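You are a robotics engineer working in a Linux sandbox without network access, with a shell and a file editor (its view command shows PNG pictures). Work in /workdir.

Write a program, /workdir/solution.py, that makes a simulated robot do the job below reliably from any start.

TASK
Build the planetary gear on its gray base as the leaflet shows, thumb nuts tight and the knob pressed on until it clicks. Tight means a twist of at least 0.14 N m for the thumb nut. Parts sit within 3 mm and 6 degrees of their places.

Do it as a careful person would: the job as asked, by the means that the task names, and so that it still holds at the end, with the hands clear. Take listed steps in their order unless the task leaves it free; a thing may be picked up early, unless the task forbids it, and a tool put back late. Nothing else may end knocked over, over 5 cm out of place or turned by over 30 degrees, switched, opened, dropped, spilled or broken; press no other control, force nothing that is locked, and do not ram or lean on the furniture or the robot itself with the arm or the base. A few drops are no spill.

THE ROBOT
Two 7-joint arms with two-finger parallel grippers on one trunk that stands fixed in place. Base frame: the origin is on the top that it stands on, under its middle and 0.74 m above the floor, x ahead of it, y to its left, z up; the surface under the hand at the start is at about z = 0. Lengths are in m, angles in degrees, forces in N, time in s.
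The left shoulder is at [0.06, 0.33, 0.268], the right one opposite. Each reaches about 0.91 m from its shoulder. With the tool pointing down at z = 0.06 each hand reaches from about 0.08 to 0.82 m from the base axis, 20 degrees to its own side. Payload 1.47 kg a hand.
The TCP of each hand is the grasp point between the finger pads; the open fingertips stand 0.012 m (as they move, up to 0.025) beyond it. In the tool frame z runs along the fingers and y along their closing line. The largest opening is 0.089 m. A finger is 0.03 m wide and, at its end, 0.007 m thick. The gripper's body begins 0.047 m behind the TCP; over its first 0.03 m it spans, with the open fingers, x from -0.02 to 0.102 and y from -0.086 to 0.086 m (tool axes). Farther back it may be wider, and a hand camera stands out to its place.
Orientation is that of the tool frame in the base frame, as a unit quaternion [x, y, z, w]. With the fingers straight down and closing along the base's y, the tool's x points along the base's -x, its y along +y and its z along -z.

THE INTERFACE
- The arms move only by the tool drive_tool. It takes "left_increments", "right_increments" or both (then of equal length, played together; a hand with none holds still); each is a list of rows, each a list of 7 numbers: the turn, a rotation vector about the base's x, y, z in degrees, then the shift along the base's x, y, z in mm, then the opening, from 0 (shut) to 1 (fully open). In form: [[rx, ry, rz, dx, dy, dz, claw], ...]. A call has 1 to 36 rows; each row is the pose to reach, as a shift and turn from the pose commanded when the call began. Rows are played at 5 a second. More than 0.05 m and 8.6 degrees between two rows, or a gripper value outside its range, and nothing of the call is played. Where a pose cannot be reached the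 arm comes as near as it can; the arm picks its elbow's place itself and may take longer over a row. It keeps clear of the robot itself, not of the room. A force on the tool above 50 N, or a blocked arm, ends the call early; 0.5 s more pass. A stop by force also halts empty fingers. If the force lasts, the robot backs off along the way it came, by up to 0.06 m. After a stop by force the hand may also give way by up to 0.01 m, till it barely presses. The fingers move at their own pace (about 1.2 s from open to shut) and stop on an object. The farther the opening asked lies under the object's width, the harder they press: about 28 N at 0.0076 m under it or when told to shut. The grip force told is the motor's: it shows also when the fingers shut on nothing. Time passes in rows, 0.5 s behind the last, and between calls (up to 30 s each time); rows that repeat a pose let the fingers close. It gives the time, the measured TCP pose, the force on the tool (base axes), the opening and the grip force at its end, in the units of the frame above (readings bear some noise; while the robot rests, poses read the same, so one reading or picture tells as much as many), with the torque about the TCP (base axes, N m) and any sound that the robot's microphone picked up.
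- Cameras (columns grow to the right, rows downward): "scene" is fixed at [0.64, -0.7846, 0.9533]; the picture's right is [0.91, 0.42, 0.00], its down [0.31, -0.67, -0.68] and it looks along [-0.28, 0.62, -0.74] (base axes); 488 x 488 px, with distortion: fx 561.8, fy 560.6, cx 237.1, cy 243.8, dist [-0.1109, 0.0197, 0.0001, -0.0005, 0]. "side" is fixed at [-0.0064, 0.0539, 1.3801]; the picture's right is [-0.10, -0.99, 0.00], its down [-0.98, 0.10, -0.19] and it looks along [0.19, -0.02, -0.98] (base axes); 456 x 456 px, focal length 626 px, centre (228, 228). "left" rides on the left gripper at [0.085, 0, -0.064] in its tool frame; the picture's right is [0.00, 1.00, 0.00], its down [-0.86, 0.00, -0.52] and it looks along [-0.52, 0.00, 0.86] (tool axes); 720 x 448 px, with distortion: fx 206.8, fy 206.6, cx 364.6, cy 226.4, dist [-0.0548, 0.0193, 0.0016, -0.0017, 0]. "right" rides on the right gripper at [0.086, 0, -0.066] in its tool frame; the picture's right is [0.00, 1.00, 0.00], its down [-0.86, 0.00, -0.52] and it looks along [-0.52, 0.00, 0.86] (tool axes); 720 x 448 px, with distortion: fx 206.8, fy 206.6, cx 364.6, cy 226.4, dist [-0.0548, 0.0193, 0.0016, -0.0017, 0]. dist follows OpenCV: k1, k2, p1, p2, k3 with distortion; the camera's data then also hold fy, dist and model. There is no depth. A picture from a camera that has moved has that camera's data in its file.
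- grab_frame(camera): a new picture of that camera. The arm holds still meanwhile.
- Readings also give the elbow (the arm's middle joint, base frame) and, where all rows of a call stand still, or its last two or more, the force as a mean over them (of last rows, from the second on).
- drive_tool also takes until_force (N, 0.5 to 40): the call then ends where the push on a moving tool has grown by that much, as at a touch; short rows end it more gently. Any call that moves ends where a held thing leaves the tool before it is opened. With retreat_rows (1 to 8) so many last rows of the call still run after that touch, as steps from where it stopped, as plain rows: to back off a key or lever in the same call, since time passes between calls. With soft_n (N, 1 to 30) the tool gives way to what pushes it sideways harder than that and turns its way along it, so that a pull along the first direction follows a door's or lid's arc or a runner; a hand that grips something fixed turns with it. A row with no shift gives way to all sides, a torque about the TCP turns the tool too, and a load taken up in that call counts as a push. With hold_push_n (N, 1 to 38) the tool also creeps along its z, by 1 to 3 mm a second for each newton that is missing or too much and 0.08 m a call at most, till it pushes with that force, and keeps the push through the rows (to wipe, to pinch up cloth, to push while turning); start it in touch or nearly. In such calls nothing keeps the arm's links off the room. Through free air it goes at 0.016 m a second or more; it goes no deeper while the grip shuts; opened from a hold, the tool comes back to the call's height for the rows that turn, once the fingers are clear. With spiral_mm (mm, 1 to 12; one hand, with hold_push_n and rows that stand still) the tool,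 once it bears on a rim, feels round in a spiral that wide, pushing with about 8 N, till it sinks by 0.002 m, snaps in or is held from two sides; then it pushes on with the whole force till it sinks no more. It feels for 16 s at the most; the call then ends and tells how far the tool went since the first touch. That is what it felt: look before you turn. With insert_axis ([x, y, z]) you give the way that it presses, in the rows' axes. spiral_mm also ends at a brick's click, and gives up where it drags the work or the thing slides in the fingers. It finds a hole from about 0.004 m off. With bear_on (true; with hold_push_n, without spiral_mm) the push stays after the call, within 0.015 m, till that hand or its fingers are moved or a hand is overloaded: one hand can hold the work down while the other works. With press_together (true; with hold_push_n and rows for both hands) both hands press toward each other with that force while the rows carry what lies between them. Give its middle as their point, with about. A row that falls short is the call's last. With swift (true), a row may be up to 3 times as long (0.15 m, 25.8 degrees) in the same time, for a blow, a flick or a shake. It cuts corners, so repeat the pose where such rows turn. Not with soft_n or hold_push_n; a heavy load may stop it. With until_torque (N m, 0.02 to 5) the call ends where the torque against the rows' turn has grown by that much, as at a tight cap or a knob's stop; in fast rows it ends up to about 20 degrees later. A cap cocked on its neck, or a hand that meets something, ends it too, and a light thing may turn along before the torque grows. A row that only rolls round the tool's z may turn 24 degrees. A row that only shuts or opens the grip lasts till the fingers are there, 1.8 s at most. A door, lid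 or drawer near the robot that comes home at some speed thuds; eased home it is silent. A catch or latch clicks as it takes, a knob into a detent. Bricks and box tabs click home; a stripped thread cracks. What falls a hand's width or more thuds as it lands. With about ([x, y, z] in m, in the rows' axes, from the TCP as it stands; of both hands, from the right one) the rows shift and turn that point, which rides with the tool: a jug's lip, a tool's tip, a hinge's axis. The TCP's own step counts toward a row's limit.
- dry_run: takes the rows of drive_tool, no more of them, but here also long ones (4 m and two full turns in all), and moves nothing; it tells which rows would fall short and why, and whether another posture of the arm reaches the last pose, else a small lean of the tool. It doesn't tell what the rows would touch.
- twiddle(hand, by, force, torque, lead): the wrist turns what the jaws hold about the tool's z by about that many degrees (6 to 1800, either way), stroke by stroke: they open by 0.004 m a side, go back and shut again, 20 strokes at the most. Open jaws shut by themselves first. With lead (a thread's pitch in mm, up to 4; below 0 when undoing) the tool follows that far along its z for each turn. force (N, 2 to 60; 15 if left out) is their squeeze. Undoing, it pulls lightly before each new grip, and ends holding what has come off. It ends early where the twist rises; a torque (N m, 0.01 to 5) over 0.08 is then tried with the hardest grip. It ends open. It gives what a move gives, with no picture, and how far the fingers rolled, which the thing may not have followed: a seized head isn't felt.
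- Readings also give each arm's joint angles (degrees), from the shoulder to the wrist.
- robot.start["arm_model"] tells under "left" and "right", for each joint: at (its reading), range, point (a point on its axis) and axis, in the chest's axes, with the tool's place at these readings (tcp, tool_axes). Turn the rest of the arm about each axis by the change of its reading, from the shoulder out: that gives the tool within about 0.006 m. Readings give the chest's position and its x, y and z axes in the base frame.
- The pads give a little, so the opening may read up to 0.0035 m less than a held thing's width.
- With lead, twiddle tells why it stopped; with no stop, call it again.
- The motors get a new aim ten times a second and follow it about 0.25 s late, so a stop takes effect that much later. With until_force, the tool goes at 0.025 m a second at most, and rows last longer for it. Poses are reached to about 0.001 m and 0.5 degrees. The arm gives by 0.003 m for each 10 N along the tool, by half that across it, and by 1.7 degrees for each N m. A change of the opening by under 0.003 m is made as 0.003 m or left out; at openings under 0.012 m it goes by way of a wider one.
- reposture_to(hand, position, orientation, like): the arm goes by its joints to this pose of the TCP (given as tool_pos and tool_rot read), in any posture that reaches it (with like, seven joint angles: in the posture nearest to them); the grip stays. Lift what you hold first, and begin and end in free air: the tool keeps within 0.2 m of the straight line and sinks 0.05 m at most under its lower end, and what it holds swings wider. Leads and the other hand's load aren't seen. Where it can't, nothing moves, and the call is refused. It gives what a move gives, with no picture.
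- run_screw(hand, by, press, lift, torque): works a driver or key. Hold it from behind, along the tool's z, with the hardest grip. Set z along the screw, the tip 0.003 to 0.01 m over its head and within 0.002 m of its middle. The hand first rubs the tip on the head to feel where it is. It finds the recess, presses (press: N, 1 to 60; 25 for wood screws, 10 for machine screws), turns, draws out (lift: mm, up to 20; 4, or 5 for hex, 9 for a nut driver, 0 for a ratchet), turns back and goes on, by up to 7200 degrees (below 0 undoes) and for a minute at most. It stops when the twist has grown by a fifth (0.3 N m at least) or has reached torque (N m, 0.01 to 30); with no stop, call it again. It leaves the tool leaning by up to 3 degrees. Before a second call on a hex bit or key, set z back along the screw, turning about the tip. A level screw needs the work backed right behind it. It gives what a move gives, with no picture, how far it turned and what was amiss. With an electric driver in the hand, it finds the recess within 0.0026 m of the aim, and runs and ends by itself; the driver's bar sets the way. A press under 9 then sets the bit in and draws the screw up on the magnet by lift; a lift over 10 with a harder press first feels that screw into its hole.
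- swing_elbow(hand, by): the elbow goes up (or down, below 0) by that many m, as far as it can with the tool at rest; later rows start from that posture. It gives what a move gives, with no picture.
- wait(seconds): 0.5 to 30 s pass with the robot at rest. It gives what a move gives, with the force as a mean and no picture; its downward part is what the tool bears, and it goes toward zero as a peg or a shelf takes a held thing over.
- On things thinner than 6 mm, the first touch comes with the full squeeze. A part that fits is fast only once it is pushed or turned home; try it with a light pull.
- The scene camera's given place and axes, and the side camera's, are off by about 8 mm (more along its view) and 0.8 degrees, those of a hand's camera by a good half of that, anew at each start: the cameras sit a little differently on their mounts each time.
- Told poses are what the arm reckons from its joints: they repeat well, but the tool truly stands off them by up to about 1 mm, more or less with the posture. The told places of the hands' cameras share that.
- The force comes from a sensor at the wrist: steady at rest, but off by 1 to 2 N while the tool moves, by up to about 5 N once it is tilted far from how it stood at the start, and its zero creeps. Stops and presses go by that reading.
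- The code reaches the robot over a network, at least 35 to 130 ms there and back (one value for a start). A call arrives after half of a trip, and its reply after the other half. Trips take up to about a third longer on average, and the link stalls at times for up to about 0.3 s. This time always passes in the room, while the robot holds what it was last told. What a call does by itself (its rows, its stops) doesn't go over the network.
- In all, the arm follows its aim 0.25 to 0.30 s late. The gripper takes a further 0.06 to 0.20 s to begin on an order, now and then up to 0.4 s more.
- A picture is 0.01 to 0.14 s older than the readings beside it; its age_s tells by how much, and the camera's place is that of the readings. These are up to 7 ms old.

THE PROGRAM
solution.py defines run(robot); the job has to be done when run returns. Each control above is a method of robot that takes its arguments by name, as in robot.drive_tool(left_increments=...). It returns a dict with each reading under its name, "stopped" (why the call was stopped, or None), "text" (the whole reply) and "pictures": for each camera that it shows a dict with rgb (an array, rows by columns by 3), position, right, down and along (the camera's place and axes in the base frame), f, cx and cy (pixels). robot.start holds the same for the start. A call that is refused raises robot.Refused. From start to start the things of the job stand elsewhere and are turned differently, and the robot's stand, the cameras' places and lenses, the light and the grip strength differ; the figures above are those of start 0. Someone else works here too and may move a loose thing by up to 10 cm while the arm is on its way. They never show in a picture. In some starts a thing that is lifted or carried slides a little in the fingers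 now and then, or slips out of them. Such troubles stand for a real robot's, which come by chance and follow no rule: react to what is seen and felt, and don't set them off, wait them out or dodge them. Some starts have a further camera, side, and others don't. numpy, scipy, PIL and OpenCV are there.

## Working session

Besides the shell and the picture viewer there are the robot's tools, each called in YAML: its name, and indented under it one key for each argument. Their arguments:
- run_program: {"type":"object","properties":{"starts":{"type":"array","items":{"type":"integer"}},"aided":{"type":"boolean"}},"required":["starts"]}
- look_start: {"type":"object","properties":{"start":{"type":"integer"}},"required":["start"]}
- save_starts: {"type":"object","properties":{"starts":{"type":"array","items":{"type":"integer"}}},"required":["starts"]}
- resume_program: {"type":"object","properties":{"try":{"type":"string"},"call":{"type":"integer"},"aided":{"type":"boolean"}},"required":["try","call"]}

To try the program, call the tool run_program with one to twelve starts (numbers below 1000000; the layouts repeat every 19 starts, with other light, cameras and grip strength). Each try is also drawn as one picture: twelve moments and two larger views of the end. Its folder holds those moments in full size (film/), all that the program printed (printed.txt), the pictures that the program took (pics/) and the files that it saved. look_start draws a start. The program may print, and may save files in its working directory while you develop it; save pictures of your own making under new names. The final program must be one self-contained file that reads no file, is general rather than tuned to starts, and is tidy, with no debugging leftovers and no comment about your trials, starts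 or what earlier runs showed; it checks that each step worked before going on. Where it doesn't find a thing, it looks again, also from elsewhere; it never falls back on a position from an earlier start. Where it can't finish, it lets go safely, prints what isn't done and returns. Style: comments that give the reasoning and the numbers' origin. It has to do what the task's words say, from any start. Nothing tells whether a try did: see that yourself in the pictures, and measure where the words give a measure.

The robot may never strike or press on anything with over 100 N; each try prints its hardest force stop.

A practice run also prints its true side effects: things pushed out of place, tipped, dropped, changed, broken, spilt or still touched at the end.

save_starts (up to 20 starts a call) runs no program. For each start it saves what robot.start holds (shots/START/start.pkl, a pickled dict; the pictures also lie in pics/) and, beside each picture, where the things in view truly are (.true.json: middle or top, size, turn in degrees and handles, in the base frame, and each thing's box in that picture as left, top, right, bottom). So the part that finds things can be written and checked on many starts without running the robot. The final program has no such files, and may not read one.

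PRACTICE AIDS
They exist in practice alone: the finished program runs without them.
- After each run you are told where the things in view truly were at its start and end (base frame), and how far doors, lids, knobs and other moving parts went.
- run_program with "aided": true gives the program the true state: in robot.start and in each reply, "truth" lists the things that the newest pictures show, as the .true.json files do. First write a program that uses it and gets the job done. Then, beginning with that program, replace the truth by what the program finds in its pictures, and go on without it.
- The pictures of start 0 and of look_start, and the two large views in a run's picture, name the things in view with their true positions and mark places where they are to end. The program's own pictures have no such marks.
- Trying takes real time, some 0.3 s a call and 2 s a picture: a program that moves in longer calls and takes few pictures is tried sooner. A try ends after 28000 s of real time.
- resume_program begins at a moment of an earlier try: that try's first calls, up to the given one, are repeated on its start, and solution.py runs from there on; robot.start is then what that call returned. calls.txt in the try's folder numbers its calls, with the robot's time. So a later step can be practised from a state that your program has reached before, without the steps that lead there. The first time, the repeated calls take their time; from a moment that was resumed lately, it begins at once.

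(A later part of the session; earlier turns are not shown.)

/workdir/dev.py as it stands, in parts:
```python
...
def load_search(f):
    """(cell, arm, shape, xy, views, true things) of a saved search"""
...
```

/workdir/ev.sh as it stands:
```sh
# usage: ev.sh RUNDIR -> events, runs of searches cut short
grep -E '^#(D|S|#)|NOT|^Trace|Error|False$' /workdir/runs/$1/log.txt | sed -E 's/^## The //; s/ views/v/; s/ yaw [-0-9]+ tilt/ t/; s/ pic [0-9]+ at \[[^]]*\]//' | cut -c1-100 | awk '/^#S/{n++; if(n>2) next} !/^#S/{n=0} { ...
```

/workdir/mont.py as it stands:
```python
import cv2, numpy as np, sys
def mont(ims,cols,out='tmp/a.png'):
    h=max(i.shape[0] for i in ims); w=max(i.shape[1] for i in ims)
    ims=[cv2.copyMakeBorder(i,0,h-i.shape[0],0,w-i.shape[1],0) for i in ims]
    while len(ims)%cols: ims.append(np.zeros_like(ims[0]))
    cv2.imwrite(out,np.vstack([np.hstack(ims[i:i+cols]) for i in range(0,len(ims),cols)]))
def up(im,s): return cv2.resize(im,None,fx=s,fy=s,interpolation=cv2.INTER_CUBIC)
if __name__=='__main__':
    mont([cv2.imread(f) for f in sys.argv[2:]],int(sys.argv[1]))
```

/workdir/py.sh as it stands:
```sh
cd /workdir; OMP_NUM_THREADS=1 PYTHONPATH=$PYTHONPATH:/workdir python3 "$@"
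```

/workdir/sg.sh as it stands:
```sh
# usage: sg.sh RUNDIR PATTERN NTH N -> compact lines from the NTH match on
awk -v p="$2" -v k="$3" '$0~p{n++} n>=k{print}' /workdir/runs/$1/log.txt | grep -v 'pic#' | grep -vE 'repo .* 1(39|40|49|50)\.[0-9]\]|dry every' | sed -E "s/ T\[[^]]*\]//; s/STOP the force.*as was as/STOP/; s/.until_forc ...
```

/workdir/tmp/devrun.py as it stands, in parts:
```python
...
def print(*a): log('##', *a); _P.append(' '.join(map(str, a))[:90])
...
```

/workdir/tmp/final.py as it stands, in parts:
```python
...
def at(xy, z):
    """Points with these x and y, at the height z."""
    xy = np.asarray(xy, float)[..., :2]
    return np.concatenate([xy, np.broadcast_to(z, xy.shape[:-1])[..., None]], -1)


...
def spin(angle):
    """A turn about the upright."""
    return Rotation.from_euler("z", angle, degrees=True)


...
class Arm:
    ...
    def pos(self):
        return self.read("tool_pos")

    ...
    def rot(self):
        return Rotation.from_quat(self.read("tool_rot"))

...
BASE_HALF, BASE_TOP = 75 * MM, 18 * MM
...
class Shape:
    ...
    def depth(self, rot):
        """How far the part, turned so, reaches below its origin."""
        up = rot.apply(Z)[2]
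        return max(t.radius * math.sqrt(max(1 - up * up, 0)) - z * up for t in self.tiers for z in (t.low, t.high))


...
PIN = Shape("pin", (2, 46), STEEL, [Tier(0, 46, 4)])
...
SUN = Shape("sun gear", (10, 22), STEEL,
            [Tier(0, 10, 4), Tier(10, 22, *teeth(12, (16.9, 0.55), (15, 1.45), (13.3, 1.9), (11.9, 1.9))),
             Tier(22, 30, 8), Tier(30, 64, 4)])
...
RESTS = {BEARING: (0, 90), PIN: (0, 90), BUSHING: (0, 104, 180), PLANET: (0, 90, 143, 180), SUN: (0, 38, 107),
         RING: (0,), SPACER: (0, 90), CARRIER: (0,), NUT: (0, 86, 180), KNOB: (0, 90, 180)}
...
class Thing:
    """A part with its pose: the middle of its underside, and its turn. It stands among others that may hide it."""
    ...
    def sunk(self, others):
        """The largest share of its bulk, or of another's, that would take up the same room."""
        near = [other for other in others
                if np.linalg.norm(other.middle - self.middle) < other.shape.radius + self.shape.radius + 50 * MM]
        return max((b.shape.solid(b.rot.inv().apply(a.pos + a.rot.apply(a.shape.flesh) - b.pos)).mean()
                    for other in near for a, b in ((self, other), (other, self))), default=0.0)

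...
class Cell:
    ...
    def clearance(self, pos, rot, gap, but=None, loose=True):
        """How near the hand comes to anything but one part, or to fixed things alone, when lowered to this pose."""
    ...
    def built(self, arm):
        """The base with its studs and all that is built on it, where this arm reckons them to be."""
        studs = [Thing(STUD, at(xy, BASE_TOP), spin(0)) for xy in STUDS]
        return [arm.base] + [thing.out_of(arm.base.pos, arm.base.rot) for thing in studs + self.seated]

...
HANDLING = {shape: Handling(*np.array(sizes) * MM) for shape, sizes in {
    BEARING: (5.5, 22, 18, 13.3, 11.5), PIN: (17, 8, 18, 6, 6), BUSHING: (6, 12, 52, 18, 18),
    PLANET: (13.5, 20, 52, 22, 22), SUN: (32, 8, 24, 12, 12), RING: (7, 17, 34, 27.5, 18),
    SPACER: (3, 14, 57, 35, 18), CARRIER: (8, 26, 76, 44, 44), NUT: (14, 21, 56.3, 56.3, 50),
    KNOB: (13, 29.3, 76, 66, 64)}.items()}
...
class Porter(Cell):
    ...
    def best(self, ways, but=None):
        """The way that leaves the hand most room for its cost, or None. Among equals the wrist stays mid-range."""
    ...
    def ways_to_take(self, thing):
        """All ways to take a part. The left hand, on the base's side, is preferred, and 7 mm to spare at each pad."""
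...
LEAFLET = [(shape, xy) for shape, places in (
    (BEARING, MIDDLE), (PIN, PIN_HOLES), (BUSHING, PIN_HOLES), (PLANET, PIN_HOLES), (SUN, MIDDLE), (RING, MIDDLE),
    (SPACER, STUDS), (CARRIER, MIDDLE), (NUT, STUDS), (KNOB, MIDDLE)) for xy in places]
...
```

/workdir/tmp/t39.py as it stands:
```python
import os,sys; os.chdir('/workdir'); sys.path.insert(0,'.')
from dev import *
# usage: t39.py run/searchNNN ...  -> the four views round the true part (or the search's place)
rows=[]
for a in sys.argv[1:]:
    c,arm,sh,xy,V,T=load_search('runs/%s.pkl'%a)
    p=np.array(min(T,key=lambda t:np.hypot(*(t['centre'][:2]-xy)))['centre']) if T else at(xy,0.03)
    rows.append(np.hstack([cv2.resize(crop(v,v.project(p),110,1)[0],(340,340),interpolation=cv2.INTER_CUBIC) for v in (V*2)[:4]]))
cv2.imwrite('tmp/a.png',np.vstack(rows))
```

View /workdir/tmp/a.png

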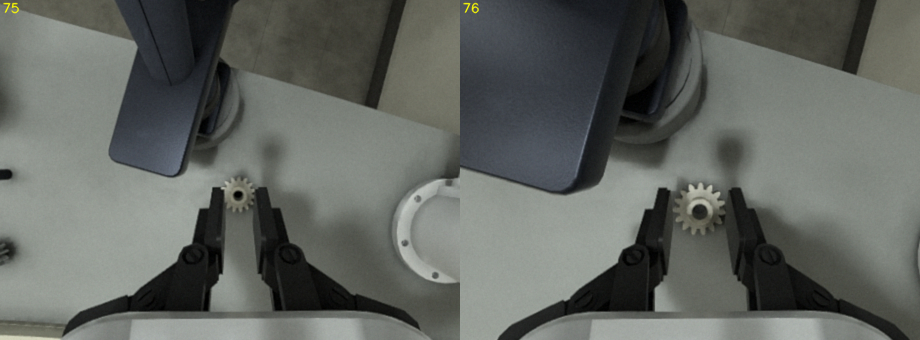

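run_program:
  starts: [110,111,112,113,114,115,116,117,118]
  aided: false

```text
start 110: the program ran to its end; ended at 1576 s after 749 calls; force stops 0; side effects: none; picture: runs/043_start110/film.png
truly, at the start (base frame, m): ball bearing middle [0.591, -0.079, 0.006], turned 93.0 degrees; planet pin middle [0.382, 0.043, 0.029], turned -87.0 degrees; flanged bushing middle [0.453, -0.117, 0.01], turned 81.0 degrees; planet gear middle [0.203, -0.23, 0.01], turned -122.0 degrees; tall spacer middle [0.49, -0.164, 0.013], turned 109.0 degrees; planet pin middle [0.384, 0.003, 0.029], turned -87.0 degrees; flanged bushing middle [0.256, -0.02, 0.01], turned 36.0 degrees; planet gear middle [0.305, 0.045, 0.01], turned -74.0 degrees; tall spacer middle [0.496, 0.27, 0.013], turned 56.0 degrees; planet pin middle [0.386, -0.037, 0.029], turned -87.0 degrees; flanged bushing middle [0.338, -0.167, 0.01], turned -56.0 degrees; planet gear middle [0.165, 0.208, 0.01], turned 107.0 degrees; tall spacer middle [0.45, 0.092, 0.013], turned -160.0 degrees; sun gear middle [0.281, -0.126, 0.032], turned -15.0 degrees; ring gear middle [0.268, 0.454, 0.009], turned 76.0 degrees; carrier plate middle [0.444, 0.381, 0.009], turned -118.0 degrees
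truly, at the end (base frame, m): ball bearing middle [0.315, 0.181, 0.017], turned -165.0 degrees; planet pin middle [0.298, 0.151, 0.029], turned -77.0 degrees; flanged bushing middle [0.298, 0.21, 0.028], turned 127.0 degrees; planet gear middle [0.299, 0.209, 0.032], turned -48.0 degrees; tall spacer middle [0.334, 0.148, 0.031], turned 133.0 degrees; planet pin middle [0.298, 0.21, 0.029], turned -17.0 degrees; flanged bushing middle [0.349, 0.181, 0.028], turned 36.0 degrees; planet gear middle [0.298, 0.152, 0.032], turned -74.0 degrees; planet pin middle [0.349, 0.181, 0.029], turned -137.0 degrees; flanged bushing middle [0.298, 0.152, 0.028], turned -30.0 degrees; planet gear middle [0.349, 0.181, 0.032], turned 73.0 degrees; tall spacer middle [0.277, 0.181, 0.031], turned -144.0 degrees; sun gear middle [0.315, 0.181, 0.044], turned 30.0 degrees; ring gear middle [0.314, 0.181, 0.027], turned 26.0 degrees; carrier plate middle [0.317, 0.184, 0.052], turned 150.0 degrees; thumb nut middle [0.334, 0.213, 0.061], turned 47.0 degrees
The planetary gear is built.

start 111: the program ran to its end; ended at 1705 s after 818 calls; force stops 0; side effects: none; picture: runs/043_start111/film.png
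truly, at the start (base frame, m): ball bearing middle [0.218, -0.268, 0.006], turned -106.0 degrees; planet pin middle [0.35, -0.049, 0.029], turned -103.0 degrees; flanged bushing middle [0.407, -0.193, 0.01], turned -170.0 degrees; planet gear middle [0.185, -0.128, 0.01], turned -151.0 degrees; tall spacer middle [0.326, -0.259, 0.013], turned 46.0 degrees; planet pin middle [0.341, -0.088, 0.029], turned -103.0 degrees; flanged bushing middle [0.534, -0.048, 0.01], turned -41.0 degrees; planet gear middle [0.45, 0.23, 0.01], turned 87.0 degrees; tall spacer middle [0.172, -0.227, 0.013], turned 110.0 degrees; planet pin middle [0.332, -0.127, 0.029], turned -103.0 degrees; flanged bushing middle [0.14, 0.091, 0.01], turned -106.0 degrees; planet gear middle [0.252, -0.142, 0.01], turned -93.0 degrees; tall spacer middle [0.414, -0.313, 0.013], turned -117.0 degrees; sun gear middle [0.457, -0.199, 0.032], turned -172.0 degrees; ring gear middle [0.325, 0.353, 0.009], turned -111.0 degrees; carrier plate middle [0.494, 0.359, 0.009], turned 7.0 degrees
truly, at the end (base frame, m): ball bearing middle [0.315, 0.131, 0.017], turned 29.0 degrees; planet pin middle [0.299, 0.101, 0.029], turned -75.0 degrees; planet gear middle [0.299, 0.102, 0.032], turned -119.0 degrees; tall spacer middle [0.335, 0.098, 0.031], turned 104.0 degrees; planet gear middle [0.349, 0.131, 0.032], turned 48.0 degrees; planet pin middle [0.349, 0.131, 0.029], turned -129.0 degrees; planet gear middle [0.299, 0.16, 0.032], turned -22.0 degrees; tall spacer middle [0.277, 0.13, 0.031], turned -82.0 degrees; sun gear middle [0.315, 0.131, 0.044], turned -150.0 degrees; ring gear middle [0.315, 0.131, 0.027], turned -171.0 degrees; carrier plate middle [0.312, 0.131, 0.052], turned -90.0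 degrees; thumb nut middle [0.334, 0.163, 0.061], turned 86.0 degrees; thumb nut middle [0.334, 0.097, 0.061], turned -36.0 degrees; thumb nut middle [0.277, 0.13, 0.061], turned 6.0 degrees; hand knob middle [0.315, 0.131, 0.075], turned -15.0 degrees; wheel motor middle [0.305, -0.61, 0.06], turned -90.0 degrees
The spacer: it is no longer where it was seen.
The planetary gear is built.

start 112: the program ran to its end; ended at 1825 s after 831 calls; force stops 0; side effects: none; picture: runs/043_start112/film.png
truly, at the start (base frame, m): ball bearing middle [0.215, -0.209, 0.006], turned 151.0 degrees; planet pin middle [0.38, -0.084, 0.029], turned -85.0 degrees; flanged bushing middle [0.209, 0.22, 0.01], turned 55.0 degrees; planet gear middle [0.51, -0.06, 0.01], turned 175.0 degrees; tall spacer middle [0.45, -0.083, 0.013], turned 34.0 degrees; planet pin middle [0.383, -0.124, 0.029], turned -85.0 degrees; flanged bushing middle [0.385, -0.034, 0.01], turned -84.0 degrees; planet gear middle [0.515, -0.301, 0.01], turned -144.0 degrees; tall spacer middle [0.448, -0.018, 0.013], turned 119.0 degrees; planet pin middle [0.387, -0.163, 0.029], turned -85.0 degrees; flanged bushing middle [0.619, -0.163, 0.01], turned 89.0 degrees; planet gear middle [0.414, -0.333, 0.01], turned 67.0 degrees; tall spacer middle [0.249, -0.146, 0.013], turned 89.0 degrees; sun gear middle [0.312, -0.085, 0.032], turned -82.0 degrees; ring gear middle [0.228, 0.331, 0.009], turned 79.0 degrees; carrier plate middle [0.414, 0.397, 0.009], turned -77.0 degrees
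truly, at the end (base frame, m): ball bearing middle [0.315, 0.08, 0.017], turned 165.0 degrees; planet pin middle [0.298, 0.051, 0.029], turned -61.0 degrees; flanged bushing middle [0.349, 0.08, 0.028], turned 55.0 degrees; planet gear middle [0.299, 0.051, 0.032], turned 169.0 degrees; tall spacer middle [0.334, 0.113, 0.031], turned 172.0 degrees; flanged bushing middle [0.298, 0.051, 0.028], turned -52.0 degrees; planet gear middle [0.299, 0.109, 0.032], turned -75.0 degrees; tall spacer middle [0.334, 0.047, 0.031], turned 127.0 degrees; planet pin middle [0.349, 0.08, 0.029], turned -144.0 degrees; flanged bushing middle [0.299, 0.109, 0.028], turned -2.0 degrees; planet gear middle [0.349, 0.08, 0.032], turned 119.0 degrees; tall spacer middle [0.277, 0.08, 0.031], turned 113.0 degrees; sun gear middle [0.315, 0.08, 0.044], turned -119.0 degrees; ring gear middle [0.317, 0.08, 0.027], turned 85.0 degrees; carrier plate middle [0.312, 0.08, 0.052], turned -90.0 degrees; thumb nut middle [0.334, 0.047, 0.061], turned -80.0 degrees
The pin: it slipped out of the fingers.
The sun gear: it slipped out of the fingers.
The sun gear: things no longer stand where they were seen.
The spacer: it slipped out of the fingers.
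The planetary gear is built.

start 113: the program ran to its end; ended at 1430 s after 614 calls; force stops 0; side effects: none; picture: runs/043_start113/film.png
truly, at the start (base frame, m): ball bearing middle [0.287, 0.061, 0.006], turned 103.0 degrees; planet pin middle [0.378, 0.014, 0.029], turned -102.0 degrees; flanged bushing middle [0.247, -0.207, 0.01], turned 9.0 degrees; planet gear middle [0.391, -0.189, 0.01], turned -139.0 degrees; tall spacer middle [0.433, 0.218, 0.013], turned 3.0 degrees; planet pin middle [0.37, -0.025, 0.029], turned -102.0 degrees; flanged bushing middle [0.37, 0.3, 0.01], turned 72.0 degrees; planet gear middle [0.494, -0.096, 0.01], turned -157.0 degrees; tall spacer middle [0.433, -0.127, 0.013], turned 0.0 degrees; planet pin middle [0.361, -0.064, 0.029], turned -102.0 degrees; flanged bushing middle [0.464, -0.021, 0.01], turned 132.0 degrees; planet gear middle [0.516, 0.094, 0.01], turned 161.0 degrees; tall spacer middle [0.178, 0.105, 0.013], turned 159.0 degrees; sun gear middle [0.121, -0.005, 0.032], turned 99.0 degrees; ring gear middle [0.196, 0.426, 0.009], turned 91.0 degrees; carrier plate middle [0.409, 0.475, 0.009], turned 51.0 degrees
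truly, at the end (base frame, m): ball bearing middle [0.315, 0.18, 0.017], turned 89.0 degrees; planet pin middle [0.298, 0.151, 0.029], turned -71.0 degrees; flanged bushing middle [0.348, 0.18, 0.028], turned 21.0 degrees; planet gear middle [0.298, 0.209, 0.032], turned -73.0 degrees; tall spacer middle [0.334, 0.213, 0.031], turned 32.0 degrees; planet pin middle [0.298, 0.209, 0.029], turned -29.0 degrees; flanged bushing middle [0.298, 0.151, 0.028], turned 43.0 degrees; planet gear middle [0.348, 0.18, 0.032], turned -167.0 degrees; tall spacer middle [0.334, 0.147, 0.031], turned 16.0 degrees; planet pin middle [0.348, 0.18, 0.029], turned -144.0 degrees; flanged bushing middle [0.298, 0.209, 0.028], turned -178.0 degrees; planet gear middle [0.298, 0.151, 0.032], turned -169.0 degrees; tall spacer middle [0.277, 0.18, 0.031], turned -110.0 degrees; sun gear middle [0.315, 0.18, 0.044], turned 91.0 degrees; ring gear middle [0.315, 0.18, 0.027], turned -94.0 degrees; carrier plate middle [0.317, 0.177, 0.052], turned 30.0 degrees
The ring gear: it slipped out of the fingers.
The spacer: it is no longer where it was seen.
The planetary gear is built.

start 114: the program ran to its end; ended at 1349 s after 545 calls; force stops 0; side effects: none; picture: runs/043_start114/film.png
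truly, at the start (base frame, m): ball bearing middle [0.327, -0.037, 0.006], turned -159.0 degrees; planet pin middle [0.391, -0.07, 0.029], turned -95.0 degrees; flanged bushing middle [0.247, -0.046, 0.01], turned -73.0 degrees; planet gear middle [0.144, -0.233, 0.01], turned -151.0 degrees; tall spacer middle [0.325, -0.09, 0.013], turned -128.0 degrees; planet pin middle [0.387, -0.11, 0.029], turned -95.0 degrees; flanged bushing middle [0.241, -0.26, 0.01], turned -6.0 degrees; planet gear middle [0.46, 0.027, 0.01], turned -9.0 degrees; tall spacer middle [0.524, -0.059, 0.013], turned 57.0 degrees; planet pin middle [0.384, -0.15, 0.029], turned -95.0 degrees; flanged bushing middle [0.477, -0.206, 0.01], turned 61.0 degrees; planet gear middle [0.232, -0.109, 0.01], turned -101.0 degrees; tall spacer middle [0.138, -0.043, 0.013], turned 138.0 degrees; sun gear middle [0.169, 0.007, 0.032], turned 80.0 degrees; ring gear middle [0.247, 0.267, 0.009], turned -85.0 degrees; carrier plate middle [0.434, 0.373, 0.009], turned -30.0 degrees
truly, at the end (base frame, m): ball bearing middle [0.315, 0.08, 0.017], turned -167.0 degrees; planet pin middle [0.299, 0.051, 0.029], turned -75.0 degrees; flanged bushing middle [0.349, 0.08, 0.028], turned -72.0 degrees; planet gear middle [0.299, 0.051, 0.032], turned -125.0 degrees; tall spacer middle [0.334, 0.047, 0.031], turned -94.0 degrees; planet pin middle [0.298, 0.109, 0.029], turned -16.0 degrees; flanged bushing middle [0.299, 0.109, 0.028], turned 71.0 degrees; planet gear middle [0.299, 0.109, 0.032], turned 18.0 degrees; tall spacer middle [0.334, 0.113, 0.031], turned 173.0 degrees; planet pin middle [0.349, 0.08, 0.029], turned -137.0 degrees; flanged bushing middle [0.299, 0.051, 0.028], turned 61.0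 degrees; planet gear middle [0.349, 0.08, 0.032], turned -102.0 degrees; tall spacer middle [0.278, 0.08, 0.031], turned 160.0 degrees; sun gear middle [0.315, 0.081, 0.044], turned 97.0 degrees; ring gear middle [0.315, 0.08, 0.027], turned -157.0 degrees; carrier plate middle [0.312, 0.08, 0.052], turned -90.0 degrees
The planet gear: it slipped out of the fingers.
The planetary gear is built.

start 115: the program ran to its end; ended at 667 s after 410 calls; force stops 0; side effects: none; picture: runs/043_start115/film.png
truly, at the start (base frame, m): ball bearing middle [0.169, -0.196, 0.006], turned -162.0 degrees; planet pin middle [0.444, -0.038, 0.029], turned -97.0 degrees; flanged bushing middle [0.601, -0.182, 0.01], turned -174.0 degrees; planet gear middle [0.168, 0.082, 0.01], turned -143.0 degrees; tall spacer middle [0.449, 0.093, 0.013], turned -167.0 degrees; planet pin middle [0.439, -0.078, 0.029], turned -97.0 degrees; flanged bushing middle [0.511, -0.26, 0.01], turned 134.0 degrees; planet gear middle [0.222, -0.079, 0.01], turned -172.0 degrees; tall spacer middle [0.303, -0.152, 0.013], turned -143.0 degrees; planet pin middle [0.434, -0.117, 0.029], turned -97.0 degrees; flanged bushing middle [0.53, -0.155, 0.01], turned 12.0 degrees; planet gear middle [0.254, -0.21, 0.01], turned -80.0 degrees; tall spacer middle [0.436, 0.058, 0.013], turned -38.0 degrees; sun gear middle [0.341, -0.249, 0.032], turned -133.0 degrees; ring gear middle [0.226, 0.355, 0.009], turned 109.0 degrees; carrier plate middle [0.407, 0.433, 0.009], turned 66.0 degrees
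truly, at the end (base frame, m): ball bearing middle [0.315, 0.08, 0.017], turned -165.0 degrees; planet pin middle [0.441, -0.04, 0.029], turned -97.0 degrees; flanged bushing middle [0.601, -0.182, 0.01], turned -174.0 degrees; planet gear middle [0.168, 0.082, 0.01], turned -143.0 degrees; tall spacer middle [0.449, 0.093, 0.013], turned -167.0 degrees; planet pin middle [0.333, 0.08, 0.022], turned 29.0 degrees; flanged bushing middle [0.511, -0.26, 0.01], turned 134.0 degrees; planet gear middle [0.222, -0.079, 0.01], turned -172.0 degrees; tall spacer middle [0.303, -0.152, 0.013], turned -143.0 degrees; planet pin middle [0.349, 0.08, 0.029], turned -138.0 degrees; flanged bushing middle [0.53, -0.155, 0.01], turned 12.0 degrees; planet gear middle [0.254, -0.21, 0.01], turned -80.0 degrees; tall spacer middle [0.436, 0.058, 0.013], turned -38.0 degrees; sun gear middle [0.341, -0.249, 0.032], turned -133.0 degrees; ring gear middle [0.226, 0.355, 0.009], turned 109.0 degrees; carrier plate middle [0.407, 0.433, 0.009], turned 66.0 degrees
The pin: the hand met something on its way down.
The pin: the hand met something on its way down.
The pin: the hand met something on its way down.
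The pin: the hand met something on its way down.
The pin: the hand met something on its way down.
Stopped: the pin could not be built in. Not done: pin, pin, bushing, bushing, bushing, pla

start 116: the program ran to its end; ended at 1888 s after 1054 calls; force stops 0; side effects: none; picture: runs/043_start116/film.png
truly, at the start (base frame, m): ball bearing middle [0.45, 0.216, 0.006], turned -40.0 degrees; planet pin middle [0.387, 0.129, 0.029], turned -90.0 degrees; flanged bushing middle [0.471, 0.404, 0.01], turned 0.0 degrees; planet gear middle [0.362, -0.067, 0.01], turned 18.0 degrees; tall spacer middle [0.536, -0.066, 0.013], turned 81.0 degrees; planet pin middle [0.387, 0.089, 0.029], turned -90.0 degrees; flanged bushing middle [0.195, 0.035, 0.01], turned -80.0 degrees; planet gear middle [0.485, 0.003, 0.01], turned -11.0 degrees; tall spacer middle [0.452, 0.458, 0.013], turned 2.0 degrees; planet pin middle [0.387, 0.049, 0.029], turned -90.0 degrees; flanged bushing middle [0.317, 0.122, 0.01], turned -2.0 degrees; planet gear middle [0.131, 0.262, 0.01], turned -162.0 degrees; tall spacer middle [0.231, 0.069, 0.013], turned 155.0 degrees; sun gear middle [0.246, 0.151, 0.032], turned 35.0 degrees; ring gear middle [0.169, 0.506, 0.009], turned -135.0 degrees; carrier plate middle [0.343, 0.541, 0.009], turned -105.0 degrees
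truly, at the end (base frame, m): ball bearing middle [0.315, 0.279, 0.017], turned -136.0 degrees; planet pin middle [0.298, 0.25, 0.029], turned -85.0 degrees; flanged bushing middle [0.298, 0.25, 0.028], turned -20.0 degrees; planet gear middle [0.298, 0.308, 0.032], turned 73.0 degrees; tall spacer middle [0.277, 0.279, 0.031], turned 83.0 degrees; planet pin middle [0.298, 0.308, 0.029], turned -23.0 degrees; flanged bushing middle [0.298, 0.308, 0.028], turned -19.0 degrees; planet gear middle [0.349, 0.279, 0.032], turned -24.0 degrees; tall spacer middle [0.334, 0.247, 0.031], turned -49.0 degrees; planet pin middle [0.349, 0.279, 0.029], turned -137.0 degrees; flanged bushing middle [0.349, 0.279, 0.028], turned -18.0 degrees; planet gear middle [0.298, 0.25, 0.032], turned -121.0 degrees; tall spacer middle [0.334, 0.312, 0.031], turned -138.0 degrees; sun gear middle [0.315, 0.279, 0.044], turned 60.0 degrees; ring gear middle [0.314, 0.279, 0.027], turned 163.0 degrees; carrier plate middle [0.312, 0.279, 0.052], turned -90.0 degrees
The planet gear: it is no longer where it was seen.
The carrier: the base seems to have moved.
The planetary gear is built.

start 117: the program ran to its end; ended at 1457 s after 619 calls; force stops 0; side effects: none; picture: runs/043_start117/film.png
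truly, at the start (base frame, m): ball bearing middle [0.511, 0.026, 0.006], turned -115.0 degrees; planet pin middle [0.397, 0.053, 0.029], turned -73.0 degrees; flanged bushing middle [0.235, -0.137, 0.01], turned 167.0 degrees; planet gear middle [0.549, -0.17, 0.01], turned -149.0 degrees; tall spacer middle [0.171, -0.14, 0.013], turned -105.0 degrees; planet pin middle [0.409, 0.015, 0.029], turned -73.0 degrees; flanged bushing middle [0.145, 0.12, 0.01], turned 47.0 degrees; planet gear middle [0.099, 0.027, 0.01], turned 120.0 degrees; tall spacer middle [0.415, -0.133, 0.013], turned 17.0 degrees; planet pin middle [0.42, -0.023, 0.029], turned -73.0 degrees; flanged bushing middle [0.49, -0.038, 0.01], turned 77.0 degrees; planet gear middle [0.437, 0.168, 0.01], turned 179.0 degrees; tall spacer middle [0.528, 0.109, 0.013], turned -106.0 degrees; sun gear middle [0.331, -0.205, 0.032], turned 43.0 degrees; ring gear middle [0.279, 0.449, 0.009], turned 121.0 degrees; carrier plate middle [0.444, 0.389, 0.009], turned 174.0 degrees
truly, at the end (base frame, m): ball bearing middle [0.314, 0.179, 0.017], turned -137.0 degrees; planet pin middle [0.297, 0.15, 0.029], turned -63.0 degrees; flanged bushing middle [0.297, 0.15, 0.028], turned -146.0 degrees; planet gear middle [0.348, 0.179, 0.032], turned -168.0 degrees; tall spacer middle [0.334, 0.213, 0.031], turned -6.0 degrees; planet pin middle [0.297, 0.208, 0.029], turned 0.0 degrees; flanged bushing middle [0.297, 0.208, 0.028], turned 114.0 degrees; planet gear middle [0.298, 0.15, 0.032], turned 49.0 degrees; tall spacer middle [0.276, 0.179, 0.031], turned 37.0 degrees; planet pin middle [0.348, 0.179, 0.029], turned -118.0 degrees; flanged bushing middle [0.348, 0.179, 0.028], turned 62.0 degrees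; planet gear middle [0.298, 0.208, 0.032], turned -168.0 degrees; tall spacer middle [0.333, 0.146, 0.031], turned 45.0 degrees; sun gear middle [0.314, 0.179, 0.044], turned 59.0 degrees; ring gear middle [0.315, 0.179, 0.027], turned 42.0 degrees; carrier plate middle [0.316, 0.182, 0.052], turned 150.0 degrees
The sun gear: things no longer stand where they were seen.
The sun gear: things no longer stand where they were seen.
The planetary gear is built.

start 118: the program ran to its end; ended at 1279 s after 504 calls; force stops 0; side effects: none; picture: runs/043_start118/film.png
truly, at the start (base frame, m): ball bearing middle [0.462, -0.005, 0.006], turned 109.0 degrees; planet pin middle [0.405, -0.007, 0.029], turned -110.0 degrees; flanged bushing middle [0.188, 0.063, 0.01], turned 124.0 degrees; planet gear middle [0.152, 0.172, 0.01], turned -22.0 degrees; tall spacer middle [0.322, -0.265, 0.013], turned -12.0 degrees; planet pin middle [0.391, -0.045, 0.029], turned -110.0 degrees; flanged bushing middle [0.374, -0.287, 0.01], turned -87.0 degrees; planet gear middle [0.35, -0.205, 0.01], turned 109.0 degrees; tall spacer middle [0.542, -0.205, 0.013], turned -91.0 degrees; planet pin middle [0.378, -0.082, 0.029], turned -110.0 degrees; flanged bushing middle [0.537, 0.19, 0.01], turned 156.0 degrees; planet gear middle [0.255, -0.076, 0.01], turned 56.0 degrees; tall spacer middle [0.237, 0.012, 0.013], turned 156.0 degrees; sun gear middle [0.109, 0.096, 0.032], turned -148.0 degrees; ring gear middle [0.338, 0.363, 0.009], turned 163.0 degrees; carrier plate middle [0.493, 0.381, 0.009], turned -106.0 degrees
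truly, at the end (base frame, m): ball bearing middle [0.314, 0.13, 0.017], turned 135.0 degrees; planet pin middle [0.298, 0.101, 0.029], turned -106.0 degrees; flanged bushing middle [0.298, 0.159, 0.028], turned -175.0 degrees; planet gear middle [0.348, 0.13, 0.032], turned -26.0 degrees; tall spacer middle [0.334, 0.163, 0.031], turned -64.0 degrees; flanged bushing middle [0.348, 0.13, 0.028], turned -88.0 degrees; planet gear middle [0.298, 0.101, 0.032], turned 118.0 degrees; planet pin middle [0.348, 0.13, 0.029], turned -146.0 degrees; flanged bushing middle [0.298, 0.101, 0.028], turned -67.0 degrees; planet gear middle [0.297, 0.159, 0.032], turned 119.0 degrees; tall spacer middle [0.334, 0.097, 0.031], turned -163.0 degrees; sun gear middle [0.314, 0.13, 0.044], turned -87.0 degrees; ring gear middle [0.314, 0.13, 0.027], turned 102.0 degrees; carrier plate middle [0.316, 0.132, 0.052], turned 150.0 degrees; thumb nut middle [0.334, 0.097, 0.061], turned -139.0 degrees; thumb nut middle [0.334, 0.163, 0.061], turned 13.0 degrees
The planetary gear is built.
```

```bash
cd /workdir && sh ev.sh 043_start115 16; sh sg.sh 043_start115 '#F pin' 2 62 | grep -v 'repo\|^#B'
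```

```text
bearing: it slipped out of the fingers.
#S bear 4v 1s [530.7 272.2 5.5] tilt 0 m0.60 
pin: it slipped out of the fingers.
#S pin 4v 16s [330.9 81.0 22.2] tilt 89 m0.50 
pin: it is no longer where it was seen.
#S pin 4v 15s [331.8 79.3 21.9] tilt 88 m0.42 
pin: the hand met something on its way down.
pin: the hand met something on its way down.
pin: the hand met something on its way down.
pin: the hand met something on its way down.
pin: the hand met something on its way down.
pin: the hand met something on its way down.
pin: the hand met something on its way down.
pin: the hand met something on its way down.
## Stopped: the pin could not be built in. Not done: pin, pin, bushing, bushing, bushing, planet gea
#F pin pin[438 -79]0 pin[443 -40]0
 308 driv l 441 [347.6 79.0 140.7] y89.9 F[0.1 -0.9 0.0] g14.8   
 311 driv l 448 [437.5 -80.1 91.5] y127.8 F[0.1 -0.6 0.3] g21.6 {uf5}  
 313 driv l 453 [436.8 -80.9 48.7] y127.8 F[0.2 -0.6 0.0] g21.6 {uf4}  
 314 driv l 455 [436.9 -80.7 48.5] y127.8 F[0.5 0.0 -0.3] g8.1   
 315 driv l 457 [436.6 -81.4 68.9] y127.8 F[0.4 -0.6 -0.1] g8.1 {uf9}  
 316 driv l 458 [435.6 -80.8 159.5] y127.8 F[0.2 0.0 -0.4] g8.1   
## The pin: it slipped out of the fingers.
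#S pin pic 93 at [327 73] 4 views 16s [330.9 81.0 22.2] tilt 89 m0.50 
#F pin pin[342 61]50 pin[442 -41]0
 327 driv l 496 [339.3 85.4 66.2] y-152.5 F[0.1 -1.0 0.1] g59.6 {uf5}  
## The pin: it is no longer where it was seen.
 329 driv l 498 [339.4 85.4 66.2] y-152.5 F[-0.1 -0.7 0.2] g66.9   
 330 driv l 499 [339.3 85.6 111.5] y-152.5 F[0.3 -0.7 -0.2] g66.9   
 331 driv l 500 [339.2 85.6 140.5] y-152.5 F[0.1 -0.2 -0.4] g66.9   
#S pin pic 98 at [331 81] 4 views 15s [331.8 79.3 21.9] tilt 88 m0.42 
#F pin pin[343 59]42 pin[442 -41]0
 341 driv l 538 [340.8 84.6 75.3] y30.3 F[-1.5 0.8 -0.2] g60.8 {uf5} STOP 
## The pin: the hand met something on its way down.
 342 driv l 539 [340.5 84.7 76.2] y30.3 F[-0.1 -0.4 0.0] g68.0   
 343 driv l 541 [340.5 84.7 121.1] y30.3 F[0.0 -0.7 -0.3] g68.0   
 344 driv l 542 [340.4 84.6 140.7] y30.3 F[0.7 -0.5 -0.8] g68.0   
#F pin pin[343 59]42 pin[442 -41]0
 347 driv r 556 [340.4 85.1 77.2] y-149.7 F[-0.6 1.4 0.7] g60.5 {uf5} STOP 
## The pin: the hand met something on its way down.
 348 driv r 557 [341.0 84.3 77.1] y-149.7 F[0.4 0.0 0.1] g67.2   
 349 driv r 559 [340.4 83.8 122.5] y-149.7 F[0.3 0.0 -0.1] g67.2   
 350 driv r 560 [340.3 83.8 140.4] y-149.7 F[0.5 0.1 0.1] g67.2   
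#F pin pin[343 59]42 pin[442 -41]0
 353 driv l 570 [340.4 84.1 76.9] y-150.1 F[-0.4 -0.1 0.0] g59.9 {uf5} STOP 
## The pin: the hand met something on its way down.
 354 driv l 571 [340.4 84.1 76.9] y-150.1 F[0.1 -0.3 -0.3] g67.2   
 355 driv l 573 [340.5 84.1 122.0] y-150.1 F[0.2 -1.1 -0.5] g67.2   
 356 driv l 573 [340.9 84.0 140.1] y-150.1 F[0.0 -0.5 -0.2] g67.2   
#F pin pin[343 59]42 pin[442 -41]0
 359 driv r 587 [340.9 85.0 77.5] y30.0 F[-0.2 0.9 0.4] g60.5 {uf5} STOP 
## The pin: the hand met something on its way down.
 360 driv r 588 [340.7 83.7 77.5] y30.0 F[0.3 0.1 -0.1] g67.5   
 361 driv r 590 [340.8 84.3 122.6] y30.0 F[0.2 0.0 0.1] g67.5   
 362 driv r 591 [340.5 83.5 139.6] y30.0 F[0.2 0.1 0.0] g67.5   
#F pin pin[343 59]42 pin[442 -41]0
 365 driv l 608 [340.9 84.5 76.7] y30.1 F[0.1 -0.5 -0.6] g59.9 {uf5} STOP 
## The pin: the hand met something on its way down.
 366 driv l 609 [340.8 84.4 76.7] y30.1 F[0.2 -0.6 -0.5] g67.2   
 367 driv l 611 [340.3 84.6 121.5] y30.1 F[0.3 -1.1 -0.7] g67.2   
 368 driv l 612 [340.2 84.4 139.8] y30.1 F[0.1 -0.5 -0.7] g67.2   
#F pin pin[343 59]42 pin[442 -41]0
 371 driv r 625 [339.8 85.4 75.7] y-149.7 F[-1.5 1.9 0.0] g60.8 {uf5} STOP 
## The pin: the hand met something on its way down.
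 372 driv r 626 [340.8 84.6 76.1] y-149.7 F[0.0 0.0 0.2] g68.0   
 373 driv r 628 [340.5 84.2 122.0] y-149.7 F[0.1 0.0 0.2] g68.0   
 374 driv r 629 [340.9 83.6 140.1] y-149.7 F[0.2 0.0 0.0] g68.0   
#F pin pin[343 59]42 pin[442 -41]0
 377 driv l 639 [340.3 84.6 75.4] y-149.7 F[-1.0 0.7 -0.4] g60.5 {uf5} STOP 
## The pin: the hand met something on its way down.
```

```bash
cd /workdir && sh py.sh tmp/t39.py 043_start115/search098; grep -n '^ 31[6-9]\|^ 32[0-3]' runs/043_start115/log.txt | cut -c1-140
```

```text
384: 316 driv l 458 [435.6 -80.8 159.5] y127.8 F[0.2 0.0 -0.4] T[-0.01 0.03 0.01] g8.1   
385: 317 repo l 460 [327.0 72.7 172.0] y-166.0 F[0.6 -1.1 -0.4] T[0.17 0.08 0.02] g0.0  STOP the held thing left the tool; the commanded pos
387: 318 repo l 465 [327.3 72.4 139.5] y1.1 F[0.2 -0.6 0.0] T[0.10 0.02 0.02] g0.0   
388: 319 pic#90 left
389: 320 repo l 468 [326.5 72.6 140.3] y91.1 F[0.3 -0.5 0.2] T[0.08 0.04 0.01] g0.0   
390: 321 pic#91 left
391: 322 repo l 470 [326.8 72.8 139.9] y-178.9 F[0.0 -0.9 -0.2] T[0.14 0.00 0.02] g0.0   
392: 323 pic#92 left
```

View /workdir/tmp/a.png

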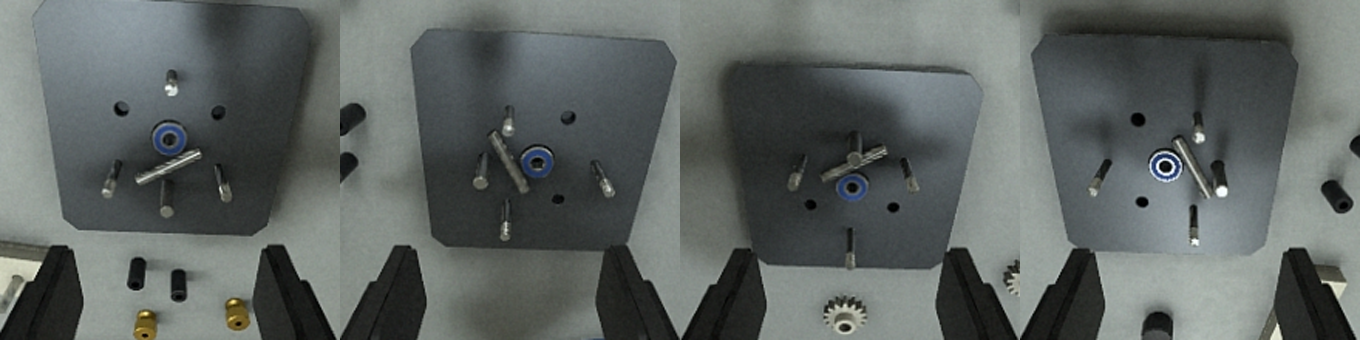

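```bash
cd /workdir && cat > tmp/t45.py <<'EOF'
# share of poses of a part fallen on the base for which a grip with room exists
import os,sys; os.chdir('/workdir'); sys.path.insert(0,'.')
from dev import *
from multiprocessing import Pool
def cell(n):
    c,arm,sh,xy,V,T=load_search('runs/043_start115/search098.pkl'); c.things=[]; c.left.wall=c.base[1]+.49
    c.seated=[Thing(s,at(xy,HANDLING[s].seat),spin(0)) for s,xy in LEAFLET[:n]]
    return c
def poses(c,n,count):
    rng=np.random.default_rng(n); sh=LEAFLET[n][0]; known=c.built(c.left); out=[]
    for _ in range(3000):
        tilt=rng.choice(RESTS[sh][1:] if sh in (PIN,SUN) else RESTS[sh]); rot=Rotation.from_euler('ZY',[rng.uniform(0,360),tilt],degrees=True)
        mid=at(c.base+rng.uniform(-.06,.06,2),0.)
        t=Thing(sh,mid-rot.apply([0,0,sh.height/2]),rot); t.pos[2]=BASE_TOP+sh.depth(rot)+0.0003
        if t.sunk(known)==0: out.append(t)
        if len(out)==count: break
    return out
def room(c,t):
    w=c.best(c.ways_to_take(t),t)
    return -9 if w is None else c.clearance(w.pos,w.rot,w.gap,t)*1000
def job(n):
    c=cell(n); R=np.array([room(c,t) for t in poses(c,n,20)])
    return '%2d %-12s n=%d room>0 %.2f  >-1.5 %.2f  none %.2f'%(n,LEAFLET[n][0].name,len(R),(R>0).mean(),(R>-1.5).mean(),(R==-9).mean())
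if __name__=='__main__':
    with Pool(2) as p: print('\n'.join(p.map(job,[0,1,2,3,4,6,7,9,10,12],1)))
EOF
time sh py.sh tmp/t45.py
```

```text
 0 bearing      n=20 room>0 0.95  >-1.5 1.00  none 0.00
 1 pin          n=20 room>0 0.95  >-1.5 1.00  none 0.00
 2 pin          n=20 room>0 0.90  >-1.5 1.00  none 0.00
 3 pin          n=20 room>0 1.00  >-1.5 1.00  none 0.00
 4 bushing      n=20 room>0 0.90  >-1.5 1.00  none 0.00
 6 bushing      n=20 room>0 1.00  >-1.5 1.00  none 0.00
 7 planet gear  n=20 room>0 1.00  >-1.5 1.00  none 0.00
 9 planet gear  n=20 room>0 0.95  >-1.5 1.00  none 0.00
10 sun gear     n=20 room>0 1.00  >-1.5 1.00  none 0.00
12 spacer       n=20 room>0 0.95  >-1.5 0.95  none 0.05
real	0m8.846s
user	0m11.376s
sys	0m0.259s
```

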